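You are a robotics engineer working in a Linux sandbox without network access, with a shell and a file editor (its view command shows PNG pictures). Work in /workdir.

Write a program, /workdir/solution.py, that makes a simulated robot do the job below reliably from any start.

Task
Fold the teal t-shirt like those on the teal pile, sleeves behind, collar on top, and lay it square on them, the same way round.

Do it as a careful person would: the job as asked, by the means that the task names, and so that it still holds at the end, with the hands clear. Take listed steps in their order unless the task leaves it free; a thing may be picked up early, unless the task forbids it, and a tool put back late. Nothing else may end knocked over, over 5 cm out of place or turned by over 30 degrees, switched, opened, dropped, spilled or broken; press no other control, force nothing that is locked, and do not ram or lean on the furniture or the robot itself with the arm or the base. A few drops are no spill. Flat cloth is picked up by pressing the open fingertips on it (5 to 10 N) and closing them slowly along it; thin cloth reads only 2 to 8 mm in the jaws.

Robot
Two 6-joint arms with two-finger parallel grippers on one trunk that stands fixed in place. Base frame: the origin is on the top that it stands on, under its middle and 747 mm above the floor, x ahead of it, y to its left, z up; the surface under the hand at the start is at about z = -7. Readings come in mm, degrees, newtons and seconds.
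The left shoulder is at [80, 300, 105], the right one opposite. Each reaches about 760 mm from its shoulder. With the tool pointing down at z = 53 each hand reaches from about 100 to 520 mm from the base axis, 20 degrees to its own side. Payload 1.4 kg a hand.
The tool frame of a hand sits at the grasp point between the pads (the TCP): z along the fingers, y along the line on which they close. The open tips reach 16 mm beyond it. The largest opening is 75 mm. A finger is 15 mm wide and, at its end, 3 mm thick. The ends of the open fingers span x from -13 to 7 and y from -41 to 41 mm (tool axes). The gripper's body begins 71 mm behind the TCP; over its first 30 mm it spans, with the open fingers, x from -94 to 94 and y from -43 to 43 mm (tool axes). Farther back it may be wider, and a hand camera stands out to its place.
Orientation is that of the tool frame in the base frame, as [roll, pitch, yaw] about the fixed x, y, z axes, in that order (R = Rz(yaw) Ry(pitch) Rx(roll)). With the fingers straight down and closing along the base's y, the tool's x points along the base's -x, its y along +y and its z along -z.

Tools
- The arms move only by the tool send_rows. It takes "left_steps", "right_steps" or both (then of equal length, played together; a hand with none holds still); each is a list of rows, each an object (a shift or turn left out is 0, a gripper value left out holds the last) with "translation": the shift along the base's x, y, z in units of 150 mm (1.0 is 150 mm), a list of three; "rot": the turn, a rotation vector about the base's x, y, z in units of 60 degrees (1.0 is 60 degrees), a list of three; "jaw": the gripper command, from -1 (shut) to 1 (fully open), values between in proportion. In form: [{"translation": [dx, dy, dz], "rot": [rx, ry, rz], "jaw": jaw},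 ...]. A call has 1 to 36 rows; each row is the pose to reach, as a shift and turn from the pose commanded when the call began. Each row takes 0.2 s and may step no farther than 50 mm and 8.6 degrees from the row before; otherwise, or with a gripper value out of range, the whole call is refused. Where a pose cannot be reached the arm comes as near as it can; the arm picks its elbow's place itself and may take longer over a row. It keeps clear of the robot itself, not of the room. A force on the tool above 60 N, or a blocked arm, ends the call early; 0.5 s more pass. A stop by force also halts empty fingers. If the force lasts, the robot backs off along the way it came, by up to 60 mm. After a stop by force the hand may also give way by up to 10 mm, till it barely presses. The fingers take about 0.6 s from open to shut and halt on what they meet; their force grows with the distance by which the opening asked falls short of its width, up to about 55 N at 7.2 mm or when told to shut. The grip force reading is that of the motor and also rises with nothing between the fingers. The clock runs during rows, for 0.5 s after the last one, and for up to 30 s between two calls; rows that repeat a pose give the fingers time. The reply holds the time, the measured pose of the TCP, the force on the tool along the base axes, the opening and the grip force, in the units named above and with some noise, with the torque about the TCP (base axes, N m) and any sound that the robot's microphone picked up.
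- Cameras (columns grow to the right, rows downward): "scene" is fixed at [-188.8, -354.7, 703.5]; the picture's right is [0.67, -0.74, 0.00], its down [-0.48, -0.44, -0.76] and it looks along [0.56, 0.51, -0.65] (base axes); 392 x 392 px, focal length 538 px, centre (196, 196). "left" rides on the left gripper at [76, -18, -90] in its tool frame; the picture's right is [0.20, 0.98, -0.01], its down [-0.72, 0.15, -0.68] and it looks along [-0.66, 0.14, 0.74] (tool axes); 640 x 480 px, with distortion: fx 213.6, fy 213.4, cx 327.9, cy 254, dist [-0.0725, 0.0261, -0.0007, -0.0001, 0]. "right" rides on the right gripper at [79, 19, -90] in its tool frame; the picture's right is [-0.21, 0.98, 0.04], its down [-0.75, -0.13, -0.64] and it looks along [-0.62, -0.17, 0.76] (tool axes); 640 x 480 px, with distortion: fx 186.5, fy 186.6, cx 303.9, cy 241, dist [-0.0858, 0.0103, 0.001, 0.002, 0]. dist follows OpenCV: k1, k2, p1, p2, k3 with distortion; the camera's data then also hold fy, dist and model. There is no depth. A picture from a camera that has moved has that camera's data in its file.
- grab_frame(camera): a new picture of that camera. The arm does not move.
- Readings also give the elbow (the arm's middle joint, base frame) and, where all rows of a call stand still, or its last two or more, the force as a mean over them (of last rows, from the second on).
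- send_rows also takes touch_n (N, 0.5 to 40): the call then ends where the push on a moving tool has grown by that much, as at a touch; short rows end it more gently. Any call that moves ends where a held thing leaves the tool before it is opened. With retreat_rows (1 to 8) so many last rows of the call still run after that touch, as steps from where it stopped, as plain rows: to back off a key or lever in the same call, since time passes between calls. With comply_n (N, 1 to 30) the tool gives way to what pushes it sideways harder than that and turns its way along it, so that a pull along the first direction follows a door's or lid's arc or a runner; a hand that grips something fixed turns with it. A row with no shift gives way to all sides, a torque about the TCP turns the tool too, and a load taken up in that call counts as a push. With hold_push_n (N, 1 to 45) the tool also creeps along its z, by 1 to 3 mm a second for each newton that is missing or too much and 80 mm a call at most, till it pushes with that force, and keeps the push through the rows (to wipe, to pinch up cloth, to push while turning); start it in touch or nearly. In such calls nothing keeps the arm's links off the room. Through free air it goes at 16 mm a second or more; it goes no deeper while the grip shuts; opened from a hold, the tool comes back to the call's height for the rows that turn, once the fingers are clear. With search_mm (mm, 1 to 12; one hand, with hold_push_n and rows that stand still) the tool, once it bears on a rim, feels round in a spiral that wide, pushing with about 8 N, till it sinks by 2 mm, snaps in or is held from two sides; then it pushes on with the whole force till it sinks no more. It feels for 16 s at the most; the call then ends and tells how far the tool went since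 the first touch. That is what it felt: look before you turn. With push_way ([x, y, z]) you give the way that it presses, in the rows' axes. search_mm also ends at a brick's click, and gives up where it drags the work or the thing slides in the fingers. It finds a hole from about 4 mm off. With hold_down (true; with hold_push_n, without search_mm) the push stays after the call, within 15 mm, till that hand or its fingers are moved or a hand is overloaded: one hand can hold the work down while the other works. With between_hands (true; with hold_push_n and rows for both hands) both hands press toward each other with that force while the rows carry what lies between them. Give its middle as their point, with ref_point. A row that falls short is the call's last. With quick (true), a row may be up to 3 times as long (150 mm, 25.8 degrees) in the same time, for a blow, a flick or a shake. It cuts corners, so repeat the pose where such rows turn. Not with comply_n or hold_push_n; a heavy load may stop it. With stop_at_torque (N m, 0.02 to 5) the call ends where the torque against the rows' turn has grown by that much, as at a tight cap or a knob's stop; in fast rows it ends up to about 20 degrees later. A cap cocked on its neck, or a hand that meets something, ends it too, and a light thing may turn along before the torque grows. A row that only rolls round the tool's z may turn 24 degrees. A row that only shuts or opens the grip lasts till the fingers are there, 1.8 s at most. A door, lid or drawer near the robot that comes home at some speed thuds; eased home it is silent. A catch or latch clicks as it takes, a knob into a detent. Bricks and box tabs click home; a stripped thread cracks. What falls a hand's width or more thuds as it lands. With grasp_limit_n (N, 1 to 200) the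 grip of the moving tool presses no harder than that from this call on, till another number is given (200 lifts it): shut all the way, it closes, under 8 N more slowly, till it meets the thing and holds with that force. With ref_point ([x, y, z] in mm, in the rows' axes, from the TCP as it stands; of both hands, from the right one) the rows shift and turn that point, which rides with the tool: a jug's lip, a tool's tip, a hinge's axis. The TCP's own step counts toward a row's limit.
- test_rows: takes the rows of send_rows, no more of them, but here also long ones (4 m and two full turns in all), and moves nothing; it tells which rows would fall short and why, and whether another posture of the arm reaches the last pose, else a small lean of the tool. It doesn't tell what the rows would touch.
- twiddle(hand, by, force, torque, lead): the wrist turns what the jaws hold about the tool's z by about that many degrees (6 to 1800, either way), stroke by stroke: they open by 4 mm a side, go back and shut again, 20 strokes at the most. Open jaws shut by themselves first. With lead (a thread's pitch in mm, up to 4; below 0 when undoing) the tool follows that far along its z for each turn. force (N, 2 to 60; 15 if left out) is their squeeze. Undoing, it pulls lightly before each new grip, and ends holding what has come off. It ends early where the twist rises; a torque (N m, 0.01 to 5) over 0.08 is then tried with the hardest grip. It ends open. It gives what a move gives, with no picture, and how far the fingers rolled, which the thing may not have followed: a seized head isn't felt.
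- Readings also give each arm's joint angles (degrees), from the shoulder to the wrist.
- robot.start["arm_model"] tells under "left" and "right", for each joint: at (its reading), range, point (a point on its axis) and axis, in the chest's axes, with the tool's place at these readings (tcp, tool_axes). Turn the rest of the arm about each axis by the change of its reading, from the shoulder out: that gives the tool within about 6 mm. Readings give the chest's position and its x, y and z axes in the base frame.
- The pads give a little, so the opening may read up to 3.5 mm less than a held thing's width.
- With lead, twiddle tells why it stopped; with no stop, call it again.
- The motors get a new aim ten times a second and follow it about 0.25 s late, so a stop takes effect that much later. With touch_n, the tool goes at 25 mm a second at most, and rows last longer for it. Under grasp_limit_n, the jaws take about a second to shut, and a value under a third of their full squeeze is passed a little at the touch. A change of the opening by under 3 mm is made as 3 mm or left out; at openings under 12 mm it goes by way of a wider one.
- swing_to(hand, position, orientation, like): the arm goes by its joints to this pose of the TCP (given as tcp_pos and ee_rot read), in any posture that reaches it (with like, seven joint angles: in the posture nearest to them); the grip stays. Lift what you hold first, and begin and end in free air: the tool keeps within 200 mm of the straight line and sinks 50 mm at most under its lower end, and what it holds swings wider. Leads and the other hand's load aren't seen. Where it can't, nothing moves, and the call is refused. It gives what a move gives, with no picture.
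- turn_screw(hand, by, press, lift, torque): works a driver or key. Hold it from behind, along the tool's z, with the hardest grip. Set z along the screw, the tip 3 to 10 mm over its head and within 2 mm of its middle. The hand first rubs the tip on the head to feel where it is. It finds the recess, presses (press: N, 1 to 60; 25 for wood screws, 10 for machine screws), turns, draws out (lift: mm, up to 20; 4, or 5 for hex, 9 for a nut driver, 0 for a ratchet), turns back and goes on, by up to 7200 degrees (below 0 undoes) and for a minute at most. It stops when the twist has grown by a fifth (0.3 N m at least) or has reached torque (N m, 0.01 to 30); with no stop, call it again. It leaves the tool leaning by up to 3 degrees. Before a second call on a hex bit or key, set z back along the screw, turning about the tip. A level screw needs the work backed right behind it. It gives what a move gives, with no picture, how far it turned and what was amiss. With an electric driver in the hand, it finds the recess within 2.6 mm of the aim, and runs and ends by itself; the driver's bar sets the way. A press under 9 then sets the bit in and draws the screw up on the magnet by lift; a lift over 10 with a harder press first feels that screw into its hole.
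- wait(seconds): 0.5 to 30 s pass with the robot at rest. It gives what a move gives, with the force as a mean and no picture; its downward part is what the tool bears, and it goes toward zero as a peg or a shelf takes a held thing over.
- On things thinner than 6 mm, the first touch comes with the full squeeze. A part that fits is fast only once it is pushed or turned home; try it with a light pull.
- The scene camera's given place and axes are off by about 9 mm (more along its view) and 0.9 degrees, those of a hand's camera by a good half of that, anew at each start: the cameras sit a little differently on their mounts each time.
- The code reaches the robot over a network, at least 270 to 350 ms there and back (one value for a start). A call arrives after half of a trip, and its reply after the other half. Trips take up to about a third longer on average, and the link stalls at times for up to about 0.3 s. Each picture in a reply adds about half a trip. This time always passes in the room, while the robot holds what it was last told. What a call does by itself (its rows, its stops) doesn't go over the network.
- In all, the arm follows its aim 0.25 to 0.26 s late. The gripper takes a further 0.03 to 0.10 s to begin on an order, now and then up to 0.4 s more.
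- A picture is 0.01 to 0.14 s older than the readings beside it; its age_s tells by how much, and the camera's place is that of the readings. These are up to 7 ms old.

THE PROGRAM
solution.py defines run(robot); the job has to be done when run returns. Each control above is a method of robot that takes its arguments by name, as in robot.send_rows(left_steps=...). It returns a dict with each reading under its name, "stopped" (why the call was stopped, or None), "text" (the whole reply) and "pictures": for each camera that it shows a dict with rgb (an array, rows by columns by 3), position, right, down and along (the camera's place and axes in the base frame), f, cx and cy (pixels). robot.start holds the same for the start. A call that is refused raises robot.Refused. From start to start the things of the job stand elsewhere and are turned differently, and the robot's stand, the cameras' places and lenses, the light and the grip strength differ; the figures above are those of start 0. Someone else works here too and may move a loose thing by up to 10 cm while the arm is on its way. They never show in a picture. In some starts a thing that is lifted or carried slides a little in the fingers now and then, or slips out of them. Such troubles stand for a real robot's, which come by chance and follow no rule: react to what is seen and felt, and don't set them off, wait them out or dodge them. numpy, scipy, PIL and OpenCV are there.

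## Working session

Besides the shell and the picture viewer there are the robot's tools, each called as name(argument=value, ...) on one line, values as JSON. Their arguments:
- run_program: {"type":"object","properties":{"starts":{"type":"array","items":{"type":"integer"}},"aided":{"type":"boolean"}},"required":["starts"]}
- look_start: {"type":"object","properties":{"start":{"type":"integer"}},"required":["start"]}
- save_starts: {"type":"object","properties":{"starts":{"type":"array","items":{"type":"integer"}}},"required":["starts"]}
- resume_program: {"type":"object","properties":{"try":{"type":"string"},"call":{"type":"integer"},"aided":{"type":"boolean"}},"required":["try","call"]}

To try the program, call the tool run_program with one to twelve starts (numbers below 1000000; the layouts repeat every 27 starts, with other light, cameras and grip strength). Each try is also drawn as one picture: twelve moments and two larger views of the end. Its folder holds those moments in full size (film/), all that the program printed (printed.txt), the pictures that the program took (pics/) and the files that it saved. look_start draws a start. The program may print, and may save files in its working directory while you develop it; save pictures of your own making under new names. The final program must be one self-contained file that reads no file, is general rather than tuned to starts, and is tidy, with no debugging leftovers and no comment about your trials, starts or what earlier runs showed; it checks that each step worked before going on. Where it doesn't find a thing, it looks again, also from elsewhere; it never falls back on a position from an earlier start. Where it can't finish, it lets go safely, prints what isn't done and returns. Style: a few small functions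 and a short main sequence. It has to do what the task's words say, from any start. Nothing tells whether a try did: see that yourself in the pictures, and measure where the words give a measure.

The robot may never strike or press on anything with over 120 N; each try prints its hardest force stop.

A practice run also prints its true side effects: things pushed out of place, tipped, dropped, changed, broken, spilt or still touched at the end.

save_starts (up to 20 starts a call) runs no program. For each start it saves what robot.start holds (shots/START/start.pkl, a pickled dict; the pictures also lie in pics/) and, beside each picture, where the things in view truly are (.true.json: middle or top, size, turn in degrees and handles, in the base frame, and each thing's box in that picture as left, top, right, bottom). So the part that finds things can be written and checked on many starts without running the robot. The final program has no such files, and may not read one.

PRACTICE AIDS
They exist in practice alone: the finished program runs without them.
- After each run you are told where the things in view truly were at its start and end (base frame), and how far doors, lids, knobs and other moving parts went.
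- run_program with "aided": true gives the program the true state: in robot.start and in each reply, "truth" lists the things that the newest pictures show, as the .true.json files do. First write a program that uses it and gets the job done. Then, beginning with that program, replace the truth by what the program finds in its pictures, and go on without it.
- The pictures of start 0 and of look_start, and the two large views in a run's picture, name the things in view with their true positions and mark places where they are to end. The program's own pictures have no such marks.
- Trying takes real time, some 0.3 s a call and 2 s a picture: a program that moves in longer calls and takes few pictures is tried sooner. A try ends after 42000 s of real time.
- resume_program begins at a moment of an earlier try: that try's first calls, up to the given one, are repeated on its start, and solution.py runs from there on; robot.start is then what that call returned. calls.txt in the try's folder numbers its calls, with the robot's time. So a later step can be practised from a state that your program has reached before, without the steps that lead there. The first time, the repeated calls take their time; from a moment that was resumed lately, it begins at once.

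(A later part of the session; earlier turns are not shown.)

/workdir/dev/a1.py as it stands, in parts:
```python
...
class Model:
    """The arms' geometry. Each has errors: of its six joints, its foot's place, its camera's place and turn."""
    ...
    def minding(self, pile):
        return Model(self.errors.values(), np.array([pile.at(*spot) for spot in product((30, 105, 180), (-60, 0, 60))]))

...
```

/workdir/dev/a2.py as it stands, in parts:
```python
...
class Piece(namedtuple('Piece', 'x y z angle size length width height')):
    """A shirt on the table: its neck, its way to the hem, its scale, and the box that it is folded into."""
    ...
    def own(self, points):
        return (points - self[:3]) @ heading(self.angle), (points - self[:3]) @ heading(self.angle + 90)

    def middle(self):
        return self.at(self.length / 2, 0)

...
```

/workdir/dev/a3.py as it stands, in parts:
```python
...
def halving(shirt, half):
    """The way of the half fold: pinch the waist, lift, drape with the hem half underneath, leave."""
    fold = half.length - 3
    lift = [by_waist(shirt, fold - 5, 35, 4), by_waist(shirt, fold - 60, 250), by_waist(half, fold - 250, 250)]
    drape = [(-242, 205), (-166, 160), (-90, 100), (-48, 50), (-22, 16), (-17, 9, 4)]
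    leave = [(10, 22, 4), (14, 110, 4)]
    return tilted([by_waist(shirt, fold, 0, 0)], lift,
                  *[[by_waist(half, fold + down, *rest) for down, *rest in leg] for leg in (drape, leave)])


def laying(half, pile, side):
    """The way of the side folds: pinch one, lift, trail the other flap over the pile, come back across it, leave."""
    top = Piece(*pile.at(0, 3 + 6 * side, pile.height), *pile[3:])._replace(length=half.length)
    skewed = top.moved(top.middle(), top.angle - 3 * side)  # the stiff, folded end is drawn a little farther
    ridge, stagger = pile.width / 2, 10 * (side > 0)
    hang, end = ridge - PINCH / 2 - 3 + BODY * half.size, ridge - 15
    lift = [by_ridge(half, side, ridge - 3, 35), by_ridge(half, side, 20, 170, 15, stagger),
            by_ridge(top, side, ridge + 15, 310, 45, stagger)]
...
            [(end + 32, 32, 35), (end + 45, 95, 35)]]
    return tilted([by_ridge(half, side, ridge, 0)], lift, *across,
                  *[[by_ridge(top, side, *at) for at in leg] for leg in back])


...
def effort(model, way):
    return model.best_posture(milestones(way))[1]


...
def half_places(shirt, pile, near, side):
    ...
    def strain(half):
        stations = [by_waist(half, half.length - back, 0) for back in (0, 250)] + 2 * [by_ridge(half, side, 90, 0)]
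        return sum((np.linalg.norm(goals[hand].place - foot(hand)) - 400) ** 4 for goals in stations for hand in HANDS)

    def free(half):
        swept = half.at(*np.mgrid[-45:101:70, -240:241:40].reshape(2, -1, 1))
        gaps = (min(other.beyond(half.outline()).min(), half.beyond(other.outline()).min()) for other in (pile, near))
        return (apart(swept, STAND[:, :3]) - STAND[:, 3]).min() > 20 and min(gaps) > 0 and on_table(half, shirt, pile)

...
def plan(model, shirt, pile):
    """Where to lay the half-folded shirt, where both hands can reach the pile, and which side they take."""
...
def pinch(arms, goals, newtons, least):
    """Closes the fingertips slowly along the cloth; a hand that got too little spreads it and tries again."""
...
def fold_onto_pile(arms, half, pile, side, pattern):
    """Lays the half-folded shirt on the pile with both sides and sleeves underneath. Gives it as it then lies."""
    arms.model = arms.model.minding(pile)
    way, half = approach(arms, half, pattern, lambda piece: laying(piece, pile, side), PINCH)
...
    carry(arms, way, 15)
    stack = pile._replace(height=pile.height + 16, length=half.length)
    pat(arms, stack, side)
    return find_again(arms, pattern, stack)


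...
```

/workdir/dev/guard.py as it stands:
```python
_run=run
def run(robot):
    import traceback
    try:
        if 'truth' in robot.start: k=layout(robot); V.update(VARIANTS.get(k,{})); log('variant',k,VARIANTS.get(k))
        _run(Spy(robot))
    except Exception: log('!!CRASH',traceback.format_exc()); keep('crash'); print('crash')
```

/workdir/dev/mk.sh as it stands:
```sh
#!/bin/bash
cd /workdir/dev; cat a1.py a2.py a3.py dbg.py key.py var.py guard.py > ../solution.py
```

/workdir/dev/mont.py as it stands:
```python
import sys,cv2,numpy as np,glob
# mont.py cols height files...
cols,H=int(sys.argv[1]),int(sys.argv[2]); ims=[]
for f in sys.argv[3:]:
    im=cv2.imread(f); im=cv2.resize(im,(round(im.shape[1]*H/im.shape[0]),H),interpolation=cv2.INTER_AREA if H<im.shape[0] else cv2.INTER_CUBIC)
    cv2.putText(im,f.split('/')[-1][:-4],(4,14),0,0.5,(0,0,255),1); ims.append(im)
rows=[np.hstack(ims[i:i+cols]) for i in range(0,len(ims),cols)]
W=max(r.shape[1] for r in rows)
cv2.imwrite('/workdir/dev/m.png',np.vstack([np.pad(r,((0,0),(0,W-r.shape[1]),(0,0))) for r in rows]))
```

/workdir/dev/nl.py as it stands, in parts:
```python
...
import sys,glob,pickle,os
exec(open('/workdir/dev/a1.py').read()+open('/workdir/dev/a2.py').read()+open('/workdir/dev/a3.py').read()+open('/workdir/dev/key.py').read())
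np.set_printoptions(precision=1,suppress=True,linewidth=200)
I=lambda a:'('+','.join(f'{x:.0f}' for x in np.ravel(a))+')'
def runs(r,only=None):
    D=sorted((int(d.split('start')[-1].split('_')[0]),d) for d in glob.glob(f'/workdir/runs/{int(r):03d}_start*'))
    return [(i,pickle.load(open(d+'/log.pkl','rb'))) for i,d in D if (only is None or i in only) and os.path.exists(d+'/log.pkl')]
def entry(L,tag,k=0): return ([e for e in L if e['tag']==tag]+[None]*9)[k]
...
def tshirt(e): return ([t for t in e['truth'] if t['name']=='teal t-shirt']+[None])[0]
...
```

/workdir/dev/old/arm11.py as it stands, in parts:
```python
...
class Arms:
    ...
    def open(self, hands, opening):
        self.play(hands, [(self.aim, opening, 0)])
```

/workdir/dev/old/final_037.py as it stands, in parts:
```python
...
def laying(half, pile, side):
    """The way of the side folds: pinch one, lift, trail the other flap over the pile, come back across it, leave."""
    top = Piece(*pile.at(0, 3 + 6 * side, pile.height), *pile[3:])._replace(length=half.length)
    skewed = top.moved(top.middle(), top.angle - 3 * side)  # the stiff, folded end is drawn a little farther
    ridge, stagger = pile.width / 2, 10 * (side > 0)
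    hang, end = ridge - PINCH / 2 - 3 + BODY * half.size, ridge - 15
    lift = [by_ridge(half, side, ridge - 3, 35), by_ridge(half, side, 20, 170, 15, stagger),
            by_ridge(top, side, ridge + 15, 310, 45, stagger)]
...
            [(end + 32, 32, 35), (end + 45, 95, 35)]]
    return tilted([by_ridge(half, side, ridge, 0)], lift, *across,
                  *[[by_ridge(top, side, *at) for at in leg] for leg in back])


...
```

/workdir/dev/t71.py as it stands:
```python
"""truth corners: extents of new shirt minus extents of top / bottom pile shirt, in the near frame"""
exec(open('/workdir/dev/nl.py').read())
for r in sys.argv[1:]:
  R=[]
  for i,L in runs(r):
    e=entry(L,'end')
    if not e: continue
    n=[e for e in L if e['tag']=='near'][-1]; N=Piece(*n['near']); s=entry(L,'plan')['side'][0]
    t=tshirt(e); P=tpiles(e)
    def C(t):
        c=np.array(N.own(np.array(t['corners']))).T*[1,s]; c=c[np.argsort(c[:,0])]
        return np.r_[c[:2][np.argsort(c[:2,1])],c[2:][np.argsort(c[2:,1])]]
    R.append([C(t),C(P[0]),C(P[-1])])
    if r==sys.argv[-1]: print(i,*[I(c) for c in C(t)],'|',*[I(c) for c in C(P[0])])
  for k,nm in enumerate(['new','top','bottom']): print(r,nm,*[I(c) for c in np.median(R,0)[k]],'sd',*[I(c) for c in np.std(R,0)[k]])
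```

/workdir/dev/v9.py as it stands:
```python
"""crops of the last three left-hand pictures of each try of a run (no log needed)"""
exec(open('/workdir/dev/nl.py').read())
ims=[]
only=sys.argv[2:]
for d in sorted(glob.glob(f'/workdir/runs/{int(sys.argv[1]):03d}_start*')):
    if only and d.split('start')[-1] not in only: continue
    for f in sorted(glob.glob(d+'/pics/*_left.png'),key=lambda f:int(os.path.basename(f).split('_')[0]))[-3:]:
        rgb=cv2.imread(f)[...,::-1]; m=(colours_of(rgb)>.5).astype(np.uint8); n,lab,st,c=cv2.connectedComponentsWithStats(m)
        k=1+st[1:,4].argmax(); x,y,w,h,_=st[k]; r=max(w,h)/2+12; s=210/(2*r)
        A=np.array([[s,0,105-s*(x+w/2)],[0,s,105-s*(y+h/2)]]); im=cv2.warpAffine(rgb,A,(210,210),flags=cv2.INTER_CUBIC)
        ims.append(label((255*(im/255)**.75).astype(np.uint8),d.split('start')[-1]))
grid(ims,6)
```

View /workdir/dev/m.png

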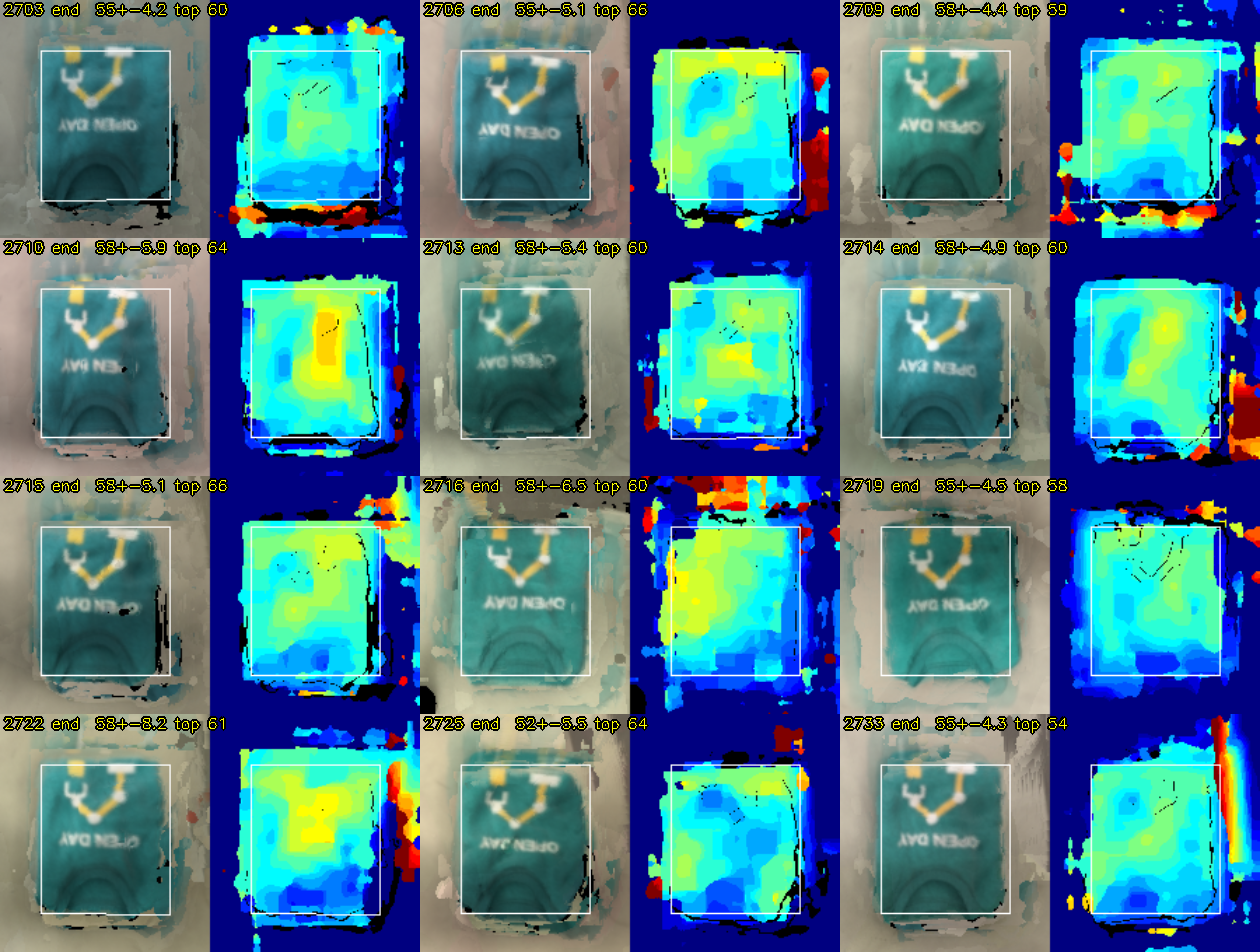

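```bash
cd /workdir && python - <<'E'
s=open('dev/a3.py').read()
for a,b in [("(26, hang + 12","(20, hang + 12"),("-ridge - 54","-ridge - 60"),("(-34, 100, 45)","(-37, 100, 45)")]:
    assert s.count(a)==1; s=s.replace(a,b)
a="    pinch(arms, way[0][0], 10, (3, 4.55)[::side])\n"
assert s.count(a)==1
s=s.replace(a,"    pinch(arms, way[0][0], 10, (3, 4.55)[::side])           # at the collar end both layers have to be in the jaws\n")
open('dev/a3.py','w').write(s)
import random; random.seed(2); L=[6,14,15,24,18,4,5,16,19,22,25,3]; R=[l for l in range(27) if l not in L]; random.shuffle(R)
print([(27*random.randrange(200,37000)+l) for l in L+R])
E
cat dev/a1.py dev/a2.py dev/a3.py > solution.py && cp solution.py dev/old/final_043.py && python -m py_compile solution.py && awk 'length>120{print FILENAME": "FNR": "length}' solution.py; diff dev/old/final_037.py solution.py; rm -rf __pycache__
```

```text
[767454, 701744, 906189, 663765, 968319, 792535, 893786, 480049, 68977, 53968, 649537, 828012, 568903, 677815, 754957, 935706, 296450, 997202, 319368, 423206, 413426, 47610, 318107, 580717, 312552, 247292, 908141]
632,633c632,633
<     across = [[by_ridge(skewed, side, *at)] for at in [(26, hang + 12, 50, 0, 38), (-ridge - 54, hang - 90, 50)]]
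<     back = [[(-34, 100, 45), (end - 42, 52, 35)], [(end - 12, 28, 35), (end, 15, 35)],
---
>     across = [[by_ridge(skewed, side, *at)] for at in [(20, hang + 12, 50, 0, 38), (-ridge - 60, hang - 90, 50)]]
>     back = [[(-37, 100, 45), (end - 42, 52, 35)], [(end - 12, 28, 35), (end, 15, 35)],
847c847
<     pinch(arms, way[0][0], 10, (3, 3.9)[::side])
---
>     pinch(arms, way[0][0], 10, (3, 4.55)[::side])           # at the collar end both layers have to be in the jaws
```

run_program(starts=[767454,701744,906189,663765,968319,792535,893786,480049,68977,53968,649537,828012])

```text
start 767454: the program ran to its end; ended at 315 s after 119 calls; force stops 0; side effects: none; picture: runs/043_start767454/film.png
truly, at the start (base frame, mm): teal t-shirt middle [316.0, 39.0, -6.0], its own corners (two of the hem, then the upper outer ends) [[586.0, -54.0, -6.0], [490.0, 265.0, -6.0], [134.0, 248.0, -5.0], [279.0, -235.0, -5.0]], the middle of its top edge [122.0, -19.0, -6.0], 100% lying open; folded teal t-shirt middle [367.0, 472.0, 22.0]; folded teal t-shirt middle [374.0, 467.0, 2.0]
truly, at the end (base frame, mm): teal t-shirt middle [380.0, 486.0, 32.0], its own corners (two of the hem, then the upper outer ends) [[295.0, 481.0, 24.0], [276.0, 492.0, 25.0], [394.0, 426.0, 31.0], [331.0, 525.0, 23.0]], the middle of its top edge [281.0, 458.0, 29.0], 26% lying open; folded teal t-shirt middle [381.0, 489.0, 14.0]; folded teal t-shirt middle [389.0, 488.0, -1.0]

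start 701744: the program ran to its end; ended at 310 s after 120 calls; force stops 0; side effects: none; picture: runs/043_start701744/film.png
truly, at the start (base frame, mm): teal t-shirt middle [357.0, 45.0, -5.0], its own corners (two of the hem, then the upper outer ends) [[615.0, -77.0, -6.0], [555.0, 251.0, -5.0], [199.0, 272.0, -5.0], [291.0, -224.0, -5.0]], the middle of its top edge [158.0, 8.0, -6.0], 100% lying open; folded teal t-shirt middle [386.0, 462.0, 23.0]; folded teal t-shirt middle [394.0, 459.0, 3.0]
truly, at the end (base frame, mm): teal t-shirt middle [406.0, 458.0, 33.0], its own corners (two of the hem, then the upper outer ends) [[326.0, 437.0, 24.0], [319.0, 473.0, 37.0], [417.0, 403.0, 31.0], [359.0, 481.0, 22.0]], the middle of its top edge [304.0, 409.0, 33.0], 28% lying open; folded teal t-shirt middle [397.0, 459.0, 14.0]; folded teal t-shirt middle [405.0, 460.0, 0.0]

start 906189: the program ran to its end; ended at 313 s after 120 calls; force stops 0; side effects: none; picture: runs/043_start906189/film.png
truly, at the start (base frame, mm): teal t-shirt middle [299.0, -16.0, -5.0], its own corners (two of the hem, then the upper outer ends) [[546.0, -158.0, -5.0], [512.0, 173.0, -5.0], [159.0, 223.0, -4.0], [211.0, -279.0, -4.0]], the middle of its top edge [97.0, -37.0, -5.0], 100% lying open; folded teal t-shirt middle [392.0, 394.0, 23.0]; folded teal t-shirt middle [400.0, 391.0, 3.0]
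truly, at the end (base frame, mm): teal t-shirt middle [407.0, 380.0, 33.0], its own corners (two of the hem, then the upper outer ends) [[317.0, 363.0, 27.0], [334.0, 432.0, 37.0], [385.0, 326.0, 31.0], [398.0, 412.0, 23.0]], the middle of its top edge [298.0, 373.0, 34.0], 27% lying open; folded teal t-shirt middle [391.0, 386.0, 15.0]; folded teal t-shirt middle [399.0, 381.0, 0.0]

start 663765: the program ran to its end; ended at 307 s after 119 calls; force stops 0; side effects: none; picture: runs/043_start663765/film.png
truly, at the start (base frame, mm): teal t-shirt middle [320.0, -9.0, -6.0], its own corners (two of the hem, then the upper outer ends) [[550.0, -176.0, -7.0], [551.0, 156.0, -7.0], [241.0, 192.0, -4.0], [203.0, -259.0, -7.0]], the middle of its top edge [119.0, -6.0, -7.0], 100% lying open; folded teal t-shirt middle [406.0, 356.0, 21.0]; folded teal t-shirt middle [413.0, 352.0, 1.0]
truly, at the end (base frame, mm): teal t-shirt middle [424.0, 360.0, 31.0], its own corners (two of the hem, then the upper outer ends) [[336.0, 340.0, 25.0], [326.0, 342.0, 23.0], [433.0, 313.0, 32.0], [383.0, 387.0, 20.0]], the middle of its top edge [318.0, 334.0, 30.0], 26% lying open; folded teal t-shirt middle [417.0, 359.0, 13.0]; folded teal t-shirt middle [425.0, 357.0, -2.0]

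start 968319: the program ran to its end; ended at 312 s after 120 calls; force stops 0; side effects: none; picture: runs/043_start968319/film.png
truly, at the start (base frame, mm): teal t-shirt middle [360.0, 69.0, -1.0], its own corners (two of the hem, then the upper outer ends) [[601.0, -85.0, -3.0], [578.0, 247.0, -2.0], [226.0, 306.0, -3.0], [294.0, -104.0, 13.0]], the middle of its top edge [157.0, 51.0, -3.0], 99% lying open; folded teal t-shirt middle [466.0, 358.0, 26.0]; folded teal t-shirt middle [472.0, 353.0, 6.0]
truly, at the end (base frame, mm): teal t-shirt middle [485.0, 353.0, 36.0], its own corners (two of the hem, then the upper outer ends) [[406.0, 356.0, 26.0], [376.0, 354.0, 28.0], [466.0, 292.0, 34.0], [450.0, 394.0, 25.0]], the middle of its top edge [372.0, 350.0, 30.0], 27% lying open; folded teal t-shirt middle [471.0, 359.0, 17.0]; folded teal t-shirt middle [480.0, 357.0, 3.0]

start 792535: the program ran to its end; ended at 301 s after 119 calls; force stops 0; side effects: none; picture: runs/043_start792535/film.png
truly, at the start (base frame, mm): teal t-shirt middle [314.0, -7.0, -2.0], its own corners (two of the hem, then the upper outer ends) [[561.0, -150.0, -3.0], [528.0, 181.0, -2.0], [176.0, 232.0, -2.0], [225.0, -270.0, -2.0]], the middle of its top edge [112.0, -27.0, -3.0], 100% lying open; folded teal t-shirt middle [319.0, 423.0, 25.0]; folded teal t-shirt middle [325.0, 417.0, 5.0]
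truly, at the end (base frame, mm): teal t-shirt middle [337.0, 410.0, 36.0], its own corners (two of the hem, then the upper outer ends) [[245.0, 434.0, 30.0], [240.0, 451.0, 27.0], [321.0, 358.0, 34.0], [310.0, 459.0, 27.0]], the middle of its top edge [232.0, 431.0, 37.0], 27% lying open; folded teal t-shirt middle [338.0, 417.0, 18.0]; folded teal t-shirt middle [345.0, 413.0, 3.0]

start 893786: the program ran to its end; ended at 278 s after 108 calls; force stops 0; side effects: none; picture: runs/043_start893786/film.png
truly, at the start (base frame, mm): teal t-shirt middle [296.0, 12.0, 1.0], its own corners (two of the hem, then the upper outer ends) [[388.0, -260.0, 0.0], [364.0, 16.0, 14.0], [365.0, 281.0, -1.0], [59.0, -120.0, 0.0]], the middle of its top edge [142.0, 134.0, 0.0], 96% lying open; folded teal t-shirt middle [593.0, 213.0, 28.0]; folded teal t-shirt middle [593.0, 205.0, 8.0]
truly, at the end (base frame, mm): teal t-shirt middle [591.0, 205.0, 38.0], its own corners (two of the hem, then the upper outer ends) [[493.0, 252.0, 30.0], [527.0, 255.0, 29.0], [529.0, 189.0, 27.0], [598.0, 268.0, 38.0]], the middle of its top edge [504.0, 281.0, 34.0], 28% lying open; folded teal t-shirt middle [592.0, 208.0, 19.0]; folded teal t-shirt middle [595.0, 200.0, 5.0]

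start 480049: the program ran to its end; ended at 231 s after 87 calls; force stops 0; side effects: none; picture: runs/043_start480049/film.png
truly, at the start (base frame, mm): teal t-shirt middle [482.0, -331.0, -4.0], its own corners (two of the hem, then the upper outer ends) [[746.0, -223.0, -5.0], [464.0, -47.0, -4.0], [208.0, -294.0, -3.0], [635.0, -562.0, -4.0]], the middle of its top edge [375.0, -503.0, -5.0], 100% lying open; folded teal t-shirt middle [253.0, 39.0, 23.0]; folded teal t-shirt middle [261.0, 41.0, 3.0]
truly, at the end (base frame, mm): teal t-shirt middle [253.0, 48.0, 34.0], its own corners (two of the hem, then the upper outer ends) [[180.0, -20.0, 24.0], [169.0, 45.0, 26.0], [273.0, -8.0, 31.0], [226.0, 72.0, 24.0]], the middle of its top edge [204.0, -48.0, 39.0], 25% lying open; folded teal t-shirt middle [252.0, 39.0, 15.0]; folded teal t-shirt middle [260.0, 41.0, 1.0]

start 68977: the program ran to its end; ended at 280 s after 106 calls; force stops 0; side effects: none; picture: runs/043_start68977/film.png
truly, at the start (base frame, mm): teal t-shirt middle [327.0, -19.0, 0.0], its own corners (two of the hem, then the upper outer ends) [[558.0, -187.0, 0.0], [560.0, 146.0, 0.0], [214.0, 234.0, 1.0], [211.0, -270.0, 1.0]], the middle of its top edge [125.0, -18.0, 0.0], 100% lying open; folded teal t-shirt middle [375.0, 420.0, 28.0]; folded teal t-shirt middle [372.0, 412.0, 8.0]
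truly, at the end (base frame, mm): teal t-shirt middle [369.0, 405.0, 38.0], its own corners (two of the hem, then the upper outer ends) [[292.0, 483.0, 32.0], [312.0, 466.0, 29.0], [318.0, 381.0, 27.0], [391.0, 464.0, 36.0]], the middle of its top edge [304.0, 499.0, 36.0], 27% lying open; folded teal t-shirt middle [371.0, 413.0, 20.0]; folded teal t-shirt middle [368.0, 408.0, 5.0]

start 53968: the program ran to its end; ended at 313 s after 119 calls; force stops 0; side effects: none; picture: runs/043_start53968/film.png
truly, at the start (base frame, mm): teal t-shirt middle [317.0, 49.0, -5.0], its own corners (two of the hem, then the upper outer ends) [[575.0, -73.0, -5.0], [515.0, 254.0, -5.0], [159.0, 277.0, -4.0], [249.0, -219.0, -4.0]], the middle of its top edge [117.0, 13.0, -5.0], 100% lying open; folded teal t-shirt middle [326.0, 431.0, 23.0]; folded teal t-shirt middle [332.0, 425.0, 3.0]
truly, at the end (base frame, mm): teal t-shirt middle [334.0, 437.0, 33.0], its own corners (two of the hem, then the upper outer ends) [[251.0, 442.0, 27.0], [227.0, 442.0, 28.0], [323.0, 377.0, 36.0], [303.0, 481.0, 22.0]], the middle of its top edge [221.0, 434.0, 34.0], 27% lying open; folded teal t-shirt middle [331.0, 444.0, 15.0]; folded teal t-shirt middle [340.0, 441.0, 0.0]

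start 649537: the program ran to its end; ended at 307 s after 119 calls; force stops 0; side effects: none; picture: runs/043_start649537/film.png
truly, at the start (base frame, mm): teal t-shirt middle [303.0, 36.0, -3.0], its own corners (two of the hem, then the upper outer ends) [[555.0, -98.0, -4.0], [453.0, 133.0, 5.0], [160.0, 274.0, -4.0], [222.0, -226.0, -4.0]], the middle of its top edge [103.0, 13.0, -4.0], 100% lying open; folded teal t-shirt middle [366.0, 373.0, 24.0]; folded teal t-shirt middle [374.0, 369.0, 4.0]
truly, at the end (base frame, mm): teal t-shirt middle [361.0, 370.0, 34.0], its own corners (two of the hem, then the upper outer ends) [[271.0, 357.0, 28.0], [311.0, 408.0, 33.0], [359.0, 307.0, 33.0], [322.0, 394.0, 24.0]], the middle of its top edge [256.0, 352.0, 35.0], 26% lying open; folded teal t-shirt middle [351.0, 372.0, 16.0]; folded teal t-shirt middle [360.0, 370.0, 1.0]

start 828012: the program ran to its end; ended at 371 s after 144 calls; force stops 0; side effects: none; picture: runs/043_start828012/film.png
truly, at the start (base frame, mm): teal t-shirt middle [359.0, 56.0, 1.0], its own corners (two of the hem, then the upper outer ends) [[618.0, -64.0, 1.0], [556.0, 263.0, 1.0], [200.0, 283.0, 2.0], [294.0, -213.0, 2.0]], the middle of its top edge [160.0, 18.0, 1.0], 100% lying open; folded teal t-shirt middle [419.0, 488.0, 29.0]; folded teal t-shirt middle [427.0, 486.0, 9.0]
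truly, at the end (base frame, mm): teal t-shirt middle [426.0, 491.0, 39.0], its own corners (two of the hem, then the upper outer ends) [[356.0, 442.0, 32.0], [326.0, 447.0, 33.0], [435.0, 429.0, 42.0], [380.0, 504.0, 29.0]], the middle of its top edge [324.0, 439.0, 42.0], 27% lying open; folded teal t-shirt middle [416.0, 491.0, 20.0]; folded teal t-shirt middle [424.0, 491.0, 6.0]
```

```bash
cd /workdir; cmp solution.py dev/old/final_043.py; cat runs/043*/printed.txt; cd dev; OMP_NUM_THREADS=1 python v9.py 43
```

```text
(no output)
```

View /workdir/dev/m.png

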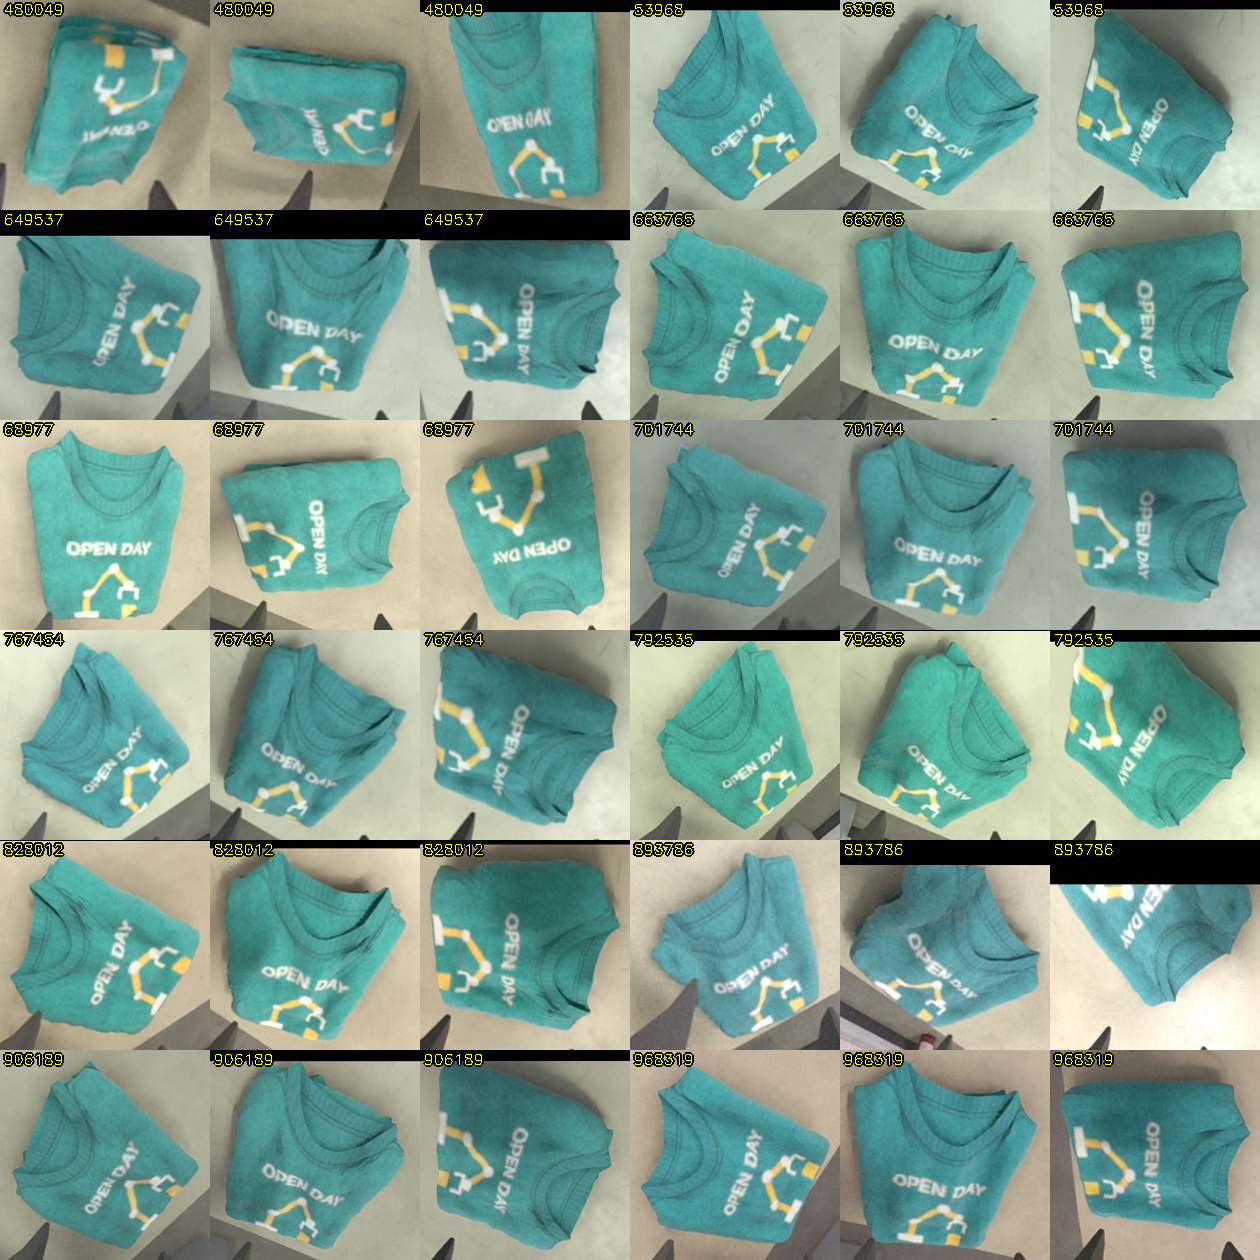

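```bash
cd /workdir/dev && export OMP_NUM_THREADS=1 && F=$(ls ../runs/043_start893786/pics/*.png | tail -12) && python mont.py 4 240 $F
```

```text
(no output)
```

View /workdir/dev/m.png

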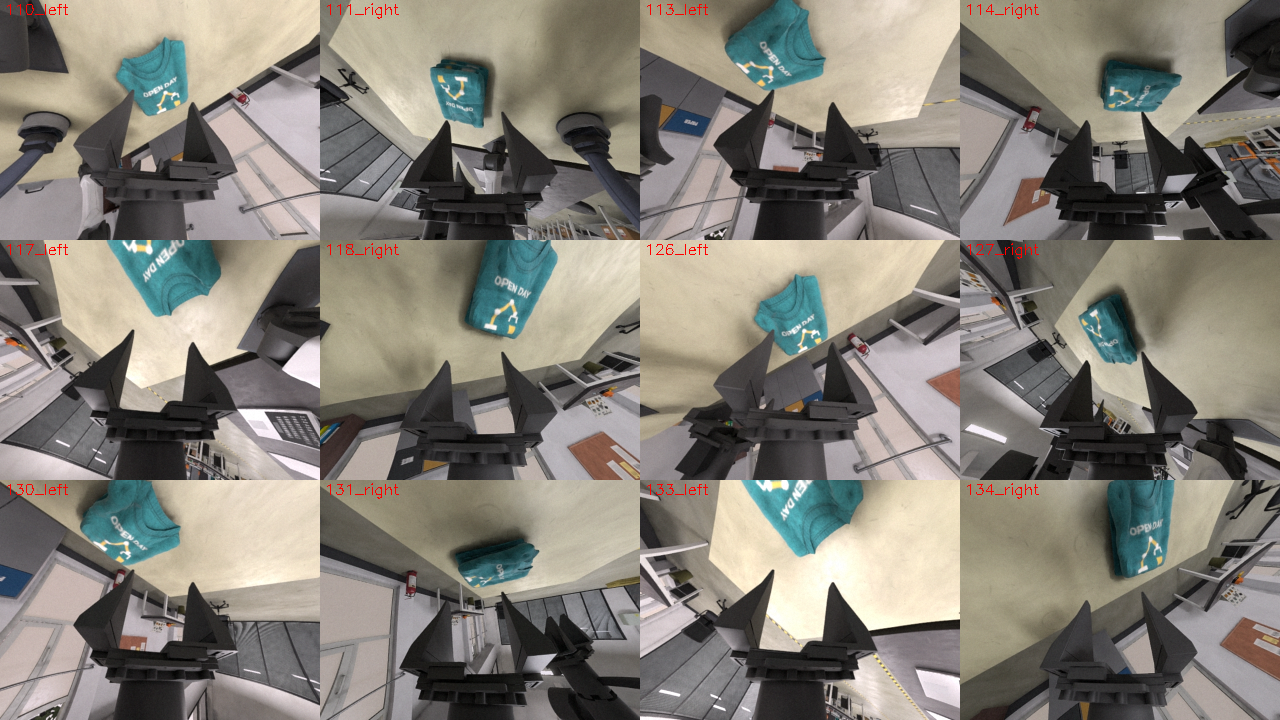

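```bash
cd /workdir/dev && export OMP_NUM_THREADS=1 && python t71.py 38 && for s in 038_start2165 038_start2192 038_start2219 038_start2368; do grep -E '^(plan|near|half|low|laid|loose|end)' ../runs/$s/log.txt | cut -c1-175; grep '^shut' ../runs/$s/log.txt | tail -1 | cut -c1-175; done; cat v5.py | head -20
```

```text
2165 (-4,-76) (3,105) (210,-73) (201,92) | (12,-96) (7,90) (214,-65) (210,76)
2192 (-15,-70) (4,110) (189,-77) (200,89) | (13,-94) (10,91) (215,-66) (213,73)
2219 (-8,-66) (3,108) (201,-75) (201,90) | (15,-95) (8,93) (215,-64) (213,75)
2244 (22,-74) (18,101) (214,-78) (210,96) | (11,-78) (17,106) (212,-60) (218,77)
2271 (-3,-60) (12,100) (196,-61) (209,90) | (12,-81) (16,105) (213,-61) (218,76)
2306 (4,-83) (-8,81) (204,-77) (200,91) | (-3,-84) (10,99) (202,-69) (210,69)
2333 (0,-85) (-6,81) (199,-82) (192,88) | (0,-79) (11,102) (205,-65) (213,73)
2368 (-0,-83) (-2,87) (202,-87) (209,81) | (25,-107) (8,78) (222,-72) (211,66)
2395 (1,-85) (-2,86) (215,-88) (208,85) | (25,-107) (8,78) (222,-70) (211,69)
2428 (-14,-78) (9,79) (208,-68) (197,78) | (9,-89) (20,95) (215,-75) (222,64)
2455 (-14,-75) (-6,78) (188,-81) (203,77) | (13,-95) (18,91) (217,-75) (221,62)
2457 (8,-84) (5,90) (210,-80) (211,89) | (17,-77) (24,107) (217,-63) (220,77)
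38 new (-2,-77) (3,89) (203,-77) (202,89) sd (10,8) (8,11) (9,7) (6,6)
38 top (13,-92) (11,94) (215,-66) (213,73) sd (8,10) (5,10) (6,5) (4,5)
38 bottom (18,-89) (21,92) (223,-70) (222,67) sd (10,10) (9,9) (7,11) (8,10)
plan 175 shirt (149,134,-3,-37,1,435,600,2) pile (535,286,-3,-50,1,212,184,37) near (302,261,-3,-50,1,212,184,37) half (310,-33,-3,-42,1,215,600,10) side (-1) sure (98)
half 525 half (329,-38,-3,-45,1,215,600,8) sure (99)
near 633 near (301,272,-3,-58,1,212,184,33) sure (96)
low 1309 202.0 | l (289,219,87) err (1,-1,6) Fz 2.8 gap 5.0 | r (371,88,86) err (2,5,-8) Fz 0.4 gap 3.8 | slant 33.4 32.2 roll (-31,100)
laid 1375 204.2 | l (254,196,49) err (3,-2,1) Fz 2.6 gap 4.8 | r (335,65,49) err (3,-1,4) Fz 0.4 gap 4.0 | slant 30.7 33.2 roll (-38,102)
loose 1470 209.7 | l (216,172,131) err (-4,4,-1) Fz -3.9 gap 26.9 | r (297,41,129) err (-1,-3,-1) Fz 1.8 gap 27.0 | slant 19.0 38.0 roll (-10,101)
end 1800 stack (294,273,-3,-55,1,215,184,60) sure (95)
shut 731 179.7 | l (291,-131,-0) err (1,-6,7) Fz 16.3 gap 6.1 | r (400,-240,-0) err (-1,-0,2) Fz 15.7 gap 4.5 | slant -0.8 -0.4 roll (15,45)
plan 194 shirt (146,135,-3,-38,1,438,600,2) pile (534,288,-3,-49,1,212,184,36) near (302,261,-3,-50,1,212,184,36) half (310,-33,-3,-42,1,215,600,10) side (-1) sure (98)
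half 575 half (338,-30,-3,-48,1,215,600,6) sure (98)
near 670 near (309,275,-3,-60,1,212,184,32) sure (97)
low 1399 204.1 | l (295,222,86) err (2,0,9) Fz 1.5 gap 4.7 | r (373,89,86) err (4,3,-12) Fz 0.9 gap 4.7 | slant 34.2 31.7 roll (-34,102)
laid 1473 206.2 | l (260,201,49) err (2,-0,2) Fz 2.7 gap 4.7 | r (337,68,48) err (4,-1,3) Fz -0.1 gap 4.7 | slant 30.5 33.0 roll (-37,103)
loose 1558 211.4 | l (221,179,130) err (-3,2,-1) Fz -3.4 gap 26.6 | r (298,45,128) err (-4,-3,-0) Fz 1.8 gap 26.6 | slant 19.6 37.5 roll (-14,103)
end 1870 stack (288,275,-3,-53,1,215,184,60) sure (97)
shut 781 181.5 | l (296,-120,-0) err (1,-3,5) Fz 16.2 gap 5.0 | r (401,-234,0) err (2,1,0) Fz 14.9 gap 6.1 | slant -0.4 0.3 roll (11,47)
plan 196 shirt (149,136,-4,-37,1,434,600,2) pile (535,288,-4,-49,1,212,184,37) near (302,261,-4,-50,1,212,184,37) half (310,-33,-4,-42,1,215,600,10) side (-1) sure (98)
half 586 half (337,-38,-4,-47,1,215,600,8) sure (98)
near 679 near (302,277,-4,-60,1,212,184,32) sure (96)
low 1398 201.0 | l (289,225,86) err (-0,0,8) Fz 0.4 gap 4.5 | r (366,91,85) err (2,4,-2) Fz 0.4 gap 5.2 | slant 34.1 32.6 roll (-34,104)
laid 1474 203.2 | l (253,204,48) err (2,-0,1) Fz 2.0 gap 4.5 | r (329,70,48) err (3,0,4) Fz 0.3 gap 5.2 | slant 30.4 33.3 roll (-42,105)
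loose 1565 208.0 | l (214,181,130) err (-1,1,-1) Fz -3.8 gap 27.3 | r (290,47,128) err (-2,-4,-3) Fz 2.0 gap 26.9 | slant 16.8 37.4 roll (-16,104)
end 1859 stack (293,279,-4,-58,1,215,184,59) sure (96)
shut 782 179.0 | l (295,-129,-1) err (0,-5,4) Fz 15.5 gap 5.9 | r (400,-242,-1) err (1,1,3) Fz 15.4 gap 6.3 | slant -0.8 0.3 roll (12,46)
plan 279 shirt (121,-21,-1,-0,1,439,600,2) pile (337,518,-1,-70,1,212,184,36) near (358,280,-1,-70,1,212,184,36) half (295,-85,-1,-28,1,215,600,10) side (-1) sure (98)
half 658 half (313,-82,-1,-32,1,215,600,6) sure (99)
near 717 near (345,270,-1,-64,1,212,184,32) sure (97)
low 1413 212.9 | l (327,218,87) err (4,1,6) Fz 1.5 gap 4.3 | r (395,80,86) err (6,4,-6) Fz 0.6 gap 4.3 | slant 33.9 33.0 roll (-48,105)
laid 1462 215.1 | l (289,200,50) err (2,-0,5) Fz 2.9 gap 4.3 | r (357,61,49) err (2,-1,5) Fz 0.1 gap 4.3 | slant 33.2 33.4 roll (-38,106)
loose 1535 219.1 | l (249,180,131) err (-0,-1,-6) Fz -3.2 gap 27.4 | r (316,42,129) err (1,0,5) Fz -3.6 gap 27.4 | slant 27.5 33.2 roll (-27,108)
end 1858 stack (331,271,-1,-61,1,215,184,60) sure (97)
shut 831 190.7 | l (297,-180,2) err (0,-6,5) Fz 17.6 gap 5.3 | r (428,-261,2) err (-1,-2,-0) Fz 14.8 gap 6.2 | slant -1.3 -0.6 roll (31,32)
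"""v5.py RUN tags cols starts: true ortho + height map (blue 30, green 60, red 90)"""
exec(open('/workdir/dev/nl.py').read())
ims=[]
for i,L in runs(sys.argv[1],[int(x) for x in sys.argv[4:]] or None):
    for e in L:
        if e['tag'] in sys.argv[2].split(','):
            P=Piece(*e.get('stack',e.get('near')))
            if e['tag']!='back': P=Piece(*entry(L,'near')['near'])
            h,im=heights(Model(e['errors']),vw(e),P); t=colours_of(im)>0; c=hcol(h)*t[...,None]; x=h[45:135,38:112]
            both=cv2.resize(np.hstack([mark(np.ascontiguousarray(a),P,[P.at(-5,-92),P.at(208,-92),P.at(208,92),P.at(-5,92)],(255,255,255),s=2) for a in (im,c.astype(np.uint8))]),None,fx=1.4,fy=1.4)
            ims.append(label(both,f"{i} {e['tag']}  {np.median(x):.0f}+-{x.std():.1f} top {tshirt(e)['top_z']-P.z if tshirt(e) else 0:.0f}"))
grid(ims,int(sys.argv[3]))
```

```bash
cd /workdir/dev && export OMP_NUM_THREADS=1 && cat > t75.py <<'E'
exec(open('/workdir/dev/nl.py').read())
for r in sys.argv[1:]:
  for i,L in runs(r):
    if i%27 not in (5,19): continue
    N=Piece(*[e for e in L if e['tag']=='near'][-1]['near']); s=entry(L,'plan')['side'][0]; o=''
    for tag in ('laid','loose','end'):
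        t=tshirt(entry(L,tag)); c=np.array(N.own(np.array(t['corners']+[t['neck']]+t['own_corners'][2:]))).T*[1,s]; z=np.array(t['corners'])[:,2]-N.z
        k=(c[:4]@[-1,1]).argmax(); o+=f" | {tag} corner {I(np.r_[c[k],z[k]])} neck {I(c[4])} slv {I(c[5:])}"
    print(r,i,i%27,o)
E
python t75.py 29 35 36 38 42; python v5.py 38 end,back 2 2165 2192 2219
```

```text
29 1922 5  | laid corner (-8,93,45) neck (-10,24) slv (88,65,68,-28) | loose corner (-11,100,42) neck (-11,22) slv (88,64,67,-30) | end corner (-11,99,35) neck (-11,18) slv (87,63,67,-34)
29 1936 19  | laid corner (-3,94,51) neck (-3,16) slv (100,34,69,-41) | loose corner (-6,93,37) neck (-4,14) slv (100,32,69,-44) | end corner (-5,91,25) neck (-3,13) slv (100,31,71,-46)
35 2003 5  | laid corner (-22,77,64) neck (-13,25) slv (80,49,75,-42) | loose corner (-5,102,55) neck (-13,24) slv (81,48,74,-43) | end corner (-6,102,41) neck (-13,25) slv (80,49,73,-45)
35 2017 19  | laid corner (-5,82,62) neck (-3,6) slv (113,57,66,-49) | loose corner (-7,83,49) neck (-3,4) slv (113,55,65,-51) | end corner (-4,85,43) neck (-0,6) slv (114,56,65,-50)
36 2030 5  | laid corner (-16,83,58) neck (-8,19) slv (86,87,63,-27) | loose corner (-19,90,44) neck (-9,14) slv (85,84,63,-29) | end corner (-18,94,33) neck (-11,11) slv (84,85,62,-32)
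36 2044 19  | laid corner (-5,83,55) neck (-5,3) slv (93,71,70,-38) | loose corner (-7,87,43) neck (-5,-1) slv (93,69,70,-41) | end corner (-4,88,29) neck (-5,0) slv (94,70,71,-39)
38 2165 5  | laid corner (-4,84,57) neck (-8,16) slv (87,74,65,-33) | loose corner (1,104,52) neck (-10,11) slv (86,71,64,-36) | end corner (3,105,44) neck (-9,10) slv (87,72,64,-37)
38 2192 5  | laid corner (-14,86,48) neck (-13,26) slv (72,63,67,-39) | loose corner (-15,91,49) neck (-13,23) slv (71,62,67,-41) | end corner (4,110,38) neck (-13,24) slv (69,62,66,-43)
38 2219 5  | laid corner (-13,83,57) neck (-8,15) slv (93,74,56,-35) | loose corner (3,107,52) neck (-9,14) slv (92,73,56,-37) | end corner (3,108,43) neck (-10,13) slv (92,74,56,-38)
38 2368 19  | laid corner (-2,83,56) neck (-6,7) slv (93,60,82,-48) | loose corner (7,95,54) neck (-6,5) slv (93,59,81,-49) | end corner (-2,87,34) neck (-5,7) slv (94,61,82,-48)
38 2395 19  | laid corner (-2,83,54) neck (-3,4) slv (95,60,80,-48) | loose corner (9,95,46) neck (-5,2) slv (95,59,80,-49) | end corner (-2,86,32) neck (-4,3) slv (94,59,80,-49)
42 2719 19  | laid corner (16,90,63) neck (-3,3) slv (108,63,62,-41) | loose corner (14,100,50) neck (-4,4) slv (107,62,61,-42) | end corner (16,103,42) neck (-4,6) slv (108,63,60,-40)
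```

View /workdir/dev/m.png

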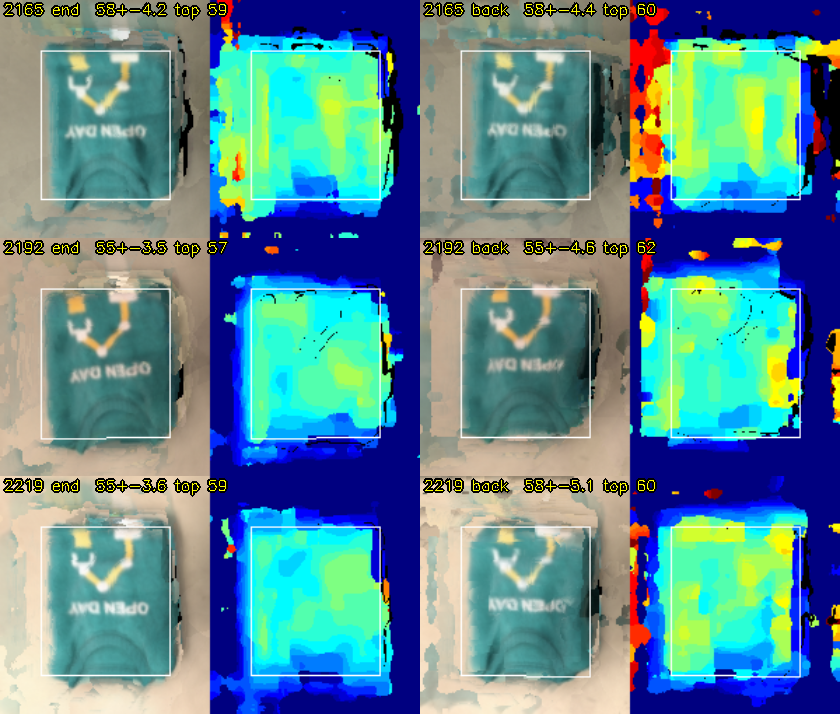

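```bash
cd /workdir/dev && export OMP_NUM_THREADS=1 && cp a3.py old/a3_043.py && python - <<'E'
s=open('a3.py').read()
for a,b in [("3 + 6 * side","6 + 3 * side"),("top.angle - 3 * side)  # the stiff, folded end is drawn a little farther","top.angle - 1 - 2 * side)          # the stiff, folded end is drawn farther"),
            ("fold - 250, 250","fold - 262, 250"),("(-242, 205)","(-258, 228)"),("np.mgrid[-45:101:70,","np.mgrid[-57:101:76,"),("for back in (0, 250)","for back in (0, 262)")]:
    assert s.count(a)==1,a; s=s.replace(a,b)
open('a3.py','w').write(s)
E
cat > t76.py <<'E'
exec(open('/workdir/dev/nl.py').read())
done=set(); k=int(sys.argv[1])
for r in (42,38,36,35,32,29,28):
  for d in sorted(glob.glob(f'/workdir/runs/{r:03d}_start*')):
    i=int(d.split('start')[-1])
    if i%27 in done or i%27%2!=k: continue
    done.add(i%27); p=entry(runs(r,[i])[0][1],'plan'); M=Model(p['errors']); S,P=Piece(*p['shirt']),Piece(*p['pile']); f=lambda x:I(np.r_[x.middle()[:2],x.angle])
    h,n,s=plan(M,S,P)
    print(i%27,'old',f(Piece(*p['half'])),f(Piece(*p['near'])),'new',f(h),f(n),I([effort(M.minding(P),halving(S,h)),effort(M.minding(n),laying(h,n,s))]),flush=True)
E
timeout 570 python t76.py 0 > /tmp/a 2>&1 & timeout 570 python t76.py 1 > /tmp/b 2>&1; wait; sort -n /tmp/a /tmp/b
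```

```text
0 old (375,-135,42) (420,180,80) new (375,-135,42) (420,180,80) (72,93)
1 old (375,-150,28) (420,180,80) new (375,-150,28) (420,180,80) (53,120)
2 old (375,-135,42) (420,180,80) new (375,-135,42) (420,180,80) (75,92)
3 old (360,-135,42) (370,180,80) new (360,-135,42) (370,180,80) (57,136)
4 old (375,-135,42) (420,180,80) new (375,-135,42) (420,180,80) (65,98)
5 old (390,-105,-42) (370,180,-50) new (390,-105,-42) (370,180,-50) (186,136)
6 old (360,-120,42) (420,180,80) new (360,-120,42) (420,180,80) (41,111)
7 old (360,-150,28) (420,180,80) new (360,-150,28) (420,180,80) (46,101)
8 old (345,-135,28) (420,180,80) new (345,-135,28) (420,180,80) (54,89)
9 old (390,-135,42) (420,180,80) new (390,-135,42) (420,180,80) (104,109)
10 old (390,-135,42) (420,180,80) new (390,-135,42) (420,180,80) (93,117)
11 old (375,-135,42) (420,180,80) new (375,-135,42) (420,180,80) (69,96)
12 old (390,-135,42) (370,180,80) new (390,-135,42) (370,180,80) (93,107)
13 old (330,-180,28) (395,140,80) new (360,-120,42) (420,180,80) (54,114)
14 old (390,-135,42) (420,180,80) new (390,-135,42) (420,180,80) (87,112)
15 old (330,-180,28) (395,140,80) new (360,-120,42) (420,180,80) (47,111)
16 old (420,-255,56) (257,44,57) new (420,-255,56) (257,44,57) (178,184)
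17 old (360,-150,28) (420,180,80) new (360,-150,28) (420,180,80) (46,85)
18 old (390,-135,42) (370,180,80) new (390,-135,42) (370,180,80) (76,110)
19 old (390,-135,-28) (395,180,-70) new (360,-90,-42) (370,180,-70) (136,61)
20 old (330,-135,28) (420,180,80) new (330,-150,28) (420,180,80) (90,77)
22 old (390,-135,42) (370,180,80) new (390,-135,42) (370,180,80) (92,106)
23 old (375,-135,42) (420,180,80) new (375,-135,42) (420,180,80) (56,100)
24 old (360,-120,42) (420,180,80) new (360,-120,42) (420,180,80) (41,115)
25 old (330,-135,28) (395,180,80) new (360,-135,42) (395,180,80) (54,112)
26 old (330,-135,42) (395,180,80) new (360,-150,28) (420,180,80) (48,99)
```

```bash
cd /workdir/dev && ./mk.sh && python -m py_compile ../solution.py && diff old/a3_043.py a3.py | grep '^>' ; rm -rf ../__pycache__
```

```text
>     lift = [by_waist(shirt, fold - 5, 35, 4), by_waist(shirt, fold - 60, 250), by_waist(half, fold - 262, 250)]
>     drape = [(-258, 228), (-166, 160), (-90, 100), (-48, 50), (-22, 16), (-17, 9, 4)]
>     top = Piece(*pile.at(0, 6 + 3 * side, pile.height), *pile[3:])._replace(length=half.length)
>     skewed = top.moved(top.middle(), top.angle - 1 - 2 * side)          # the stiff, folded end is drawn farther
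>         stations = [by_waist(half, half.length - back, 0) for back in (0, 262)] + 2 * [by_ridge(half, side, 90, 0)]
>         swept = half.at(*np.mgrid[-57:101:76, -240:241:40].reshape(2, -1, 1))
```

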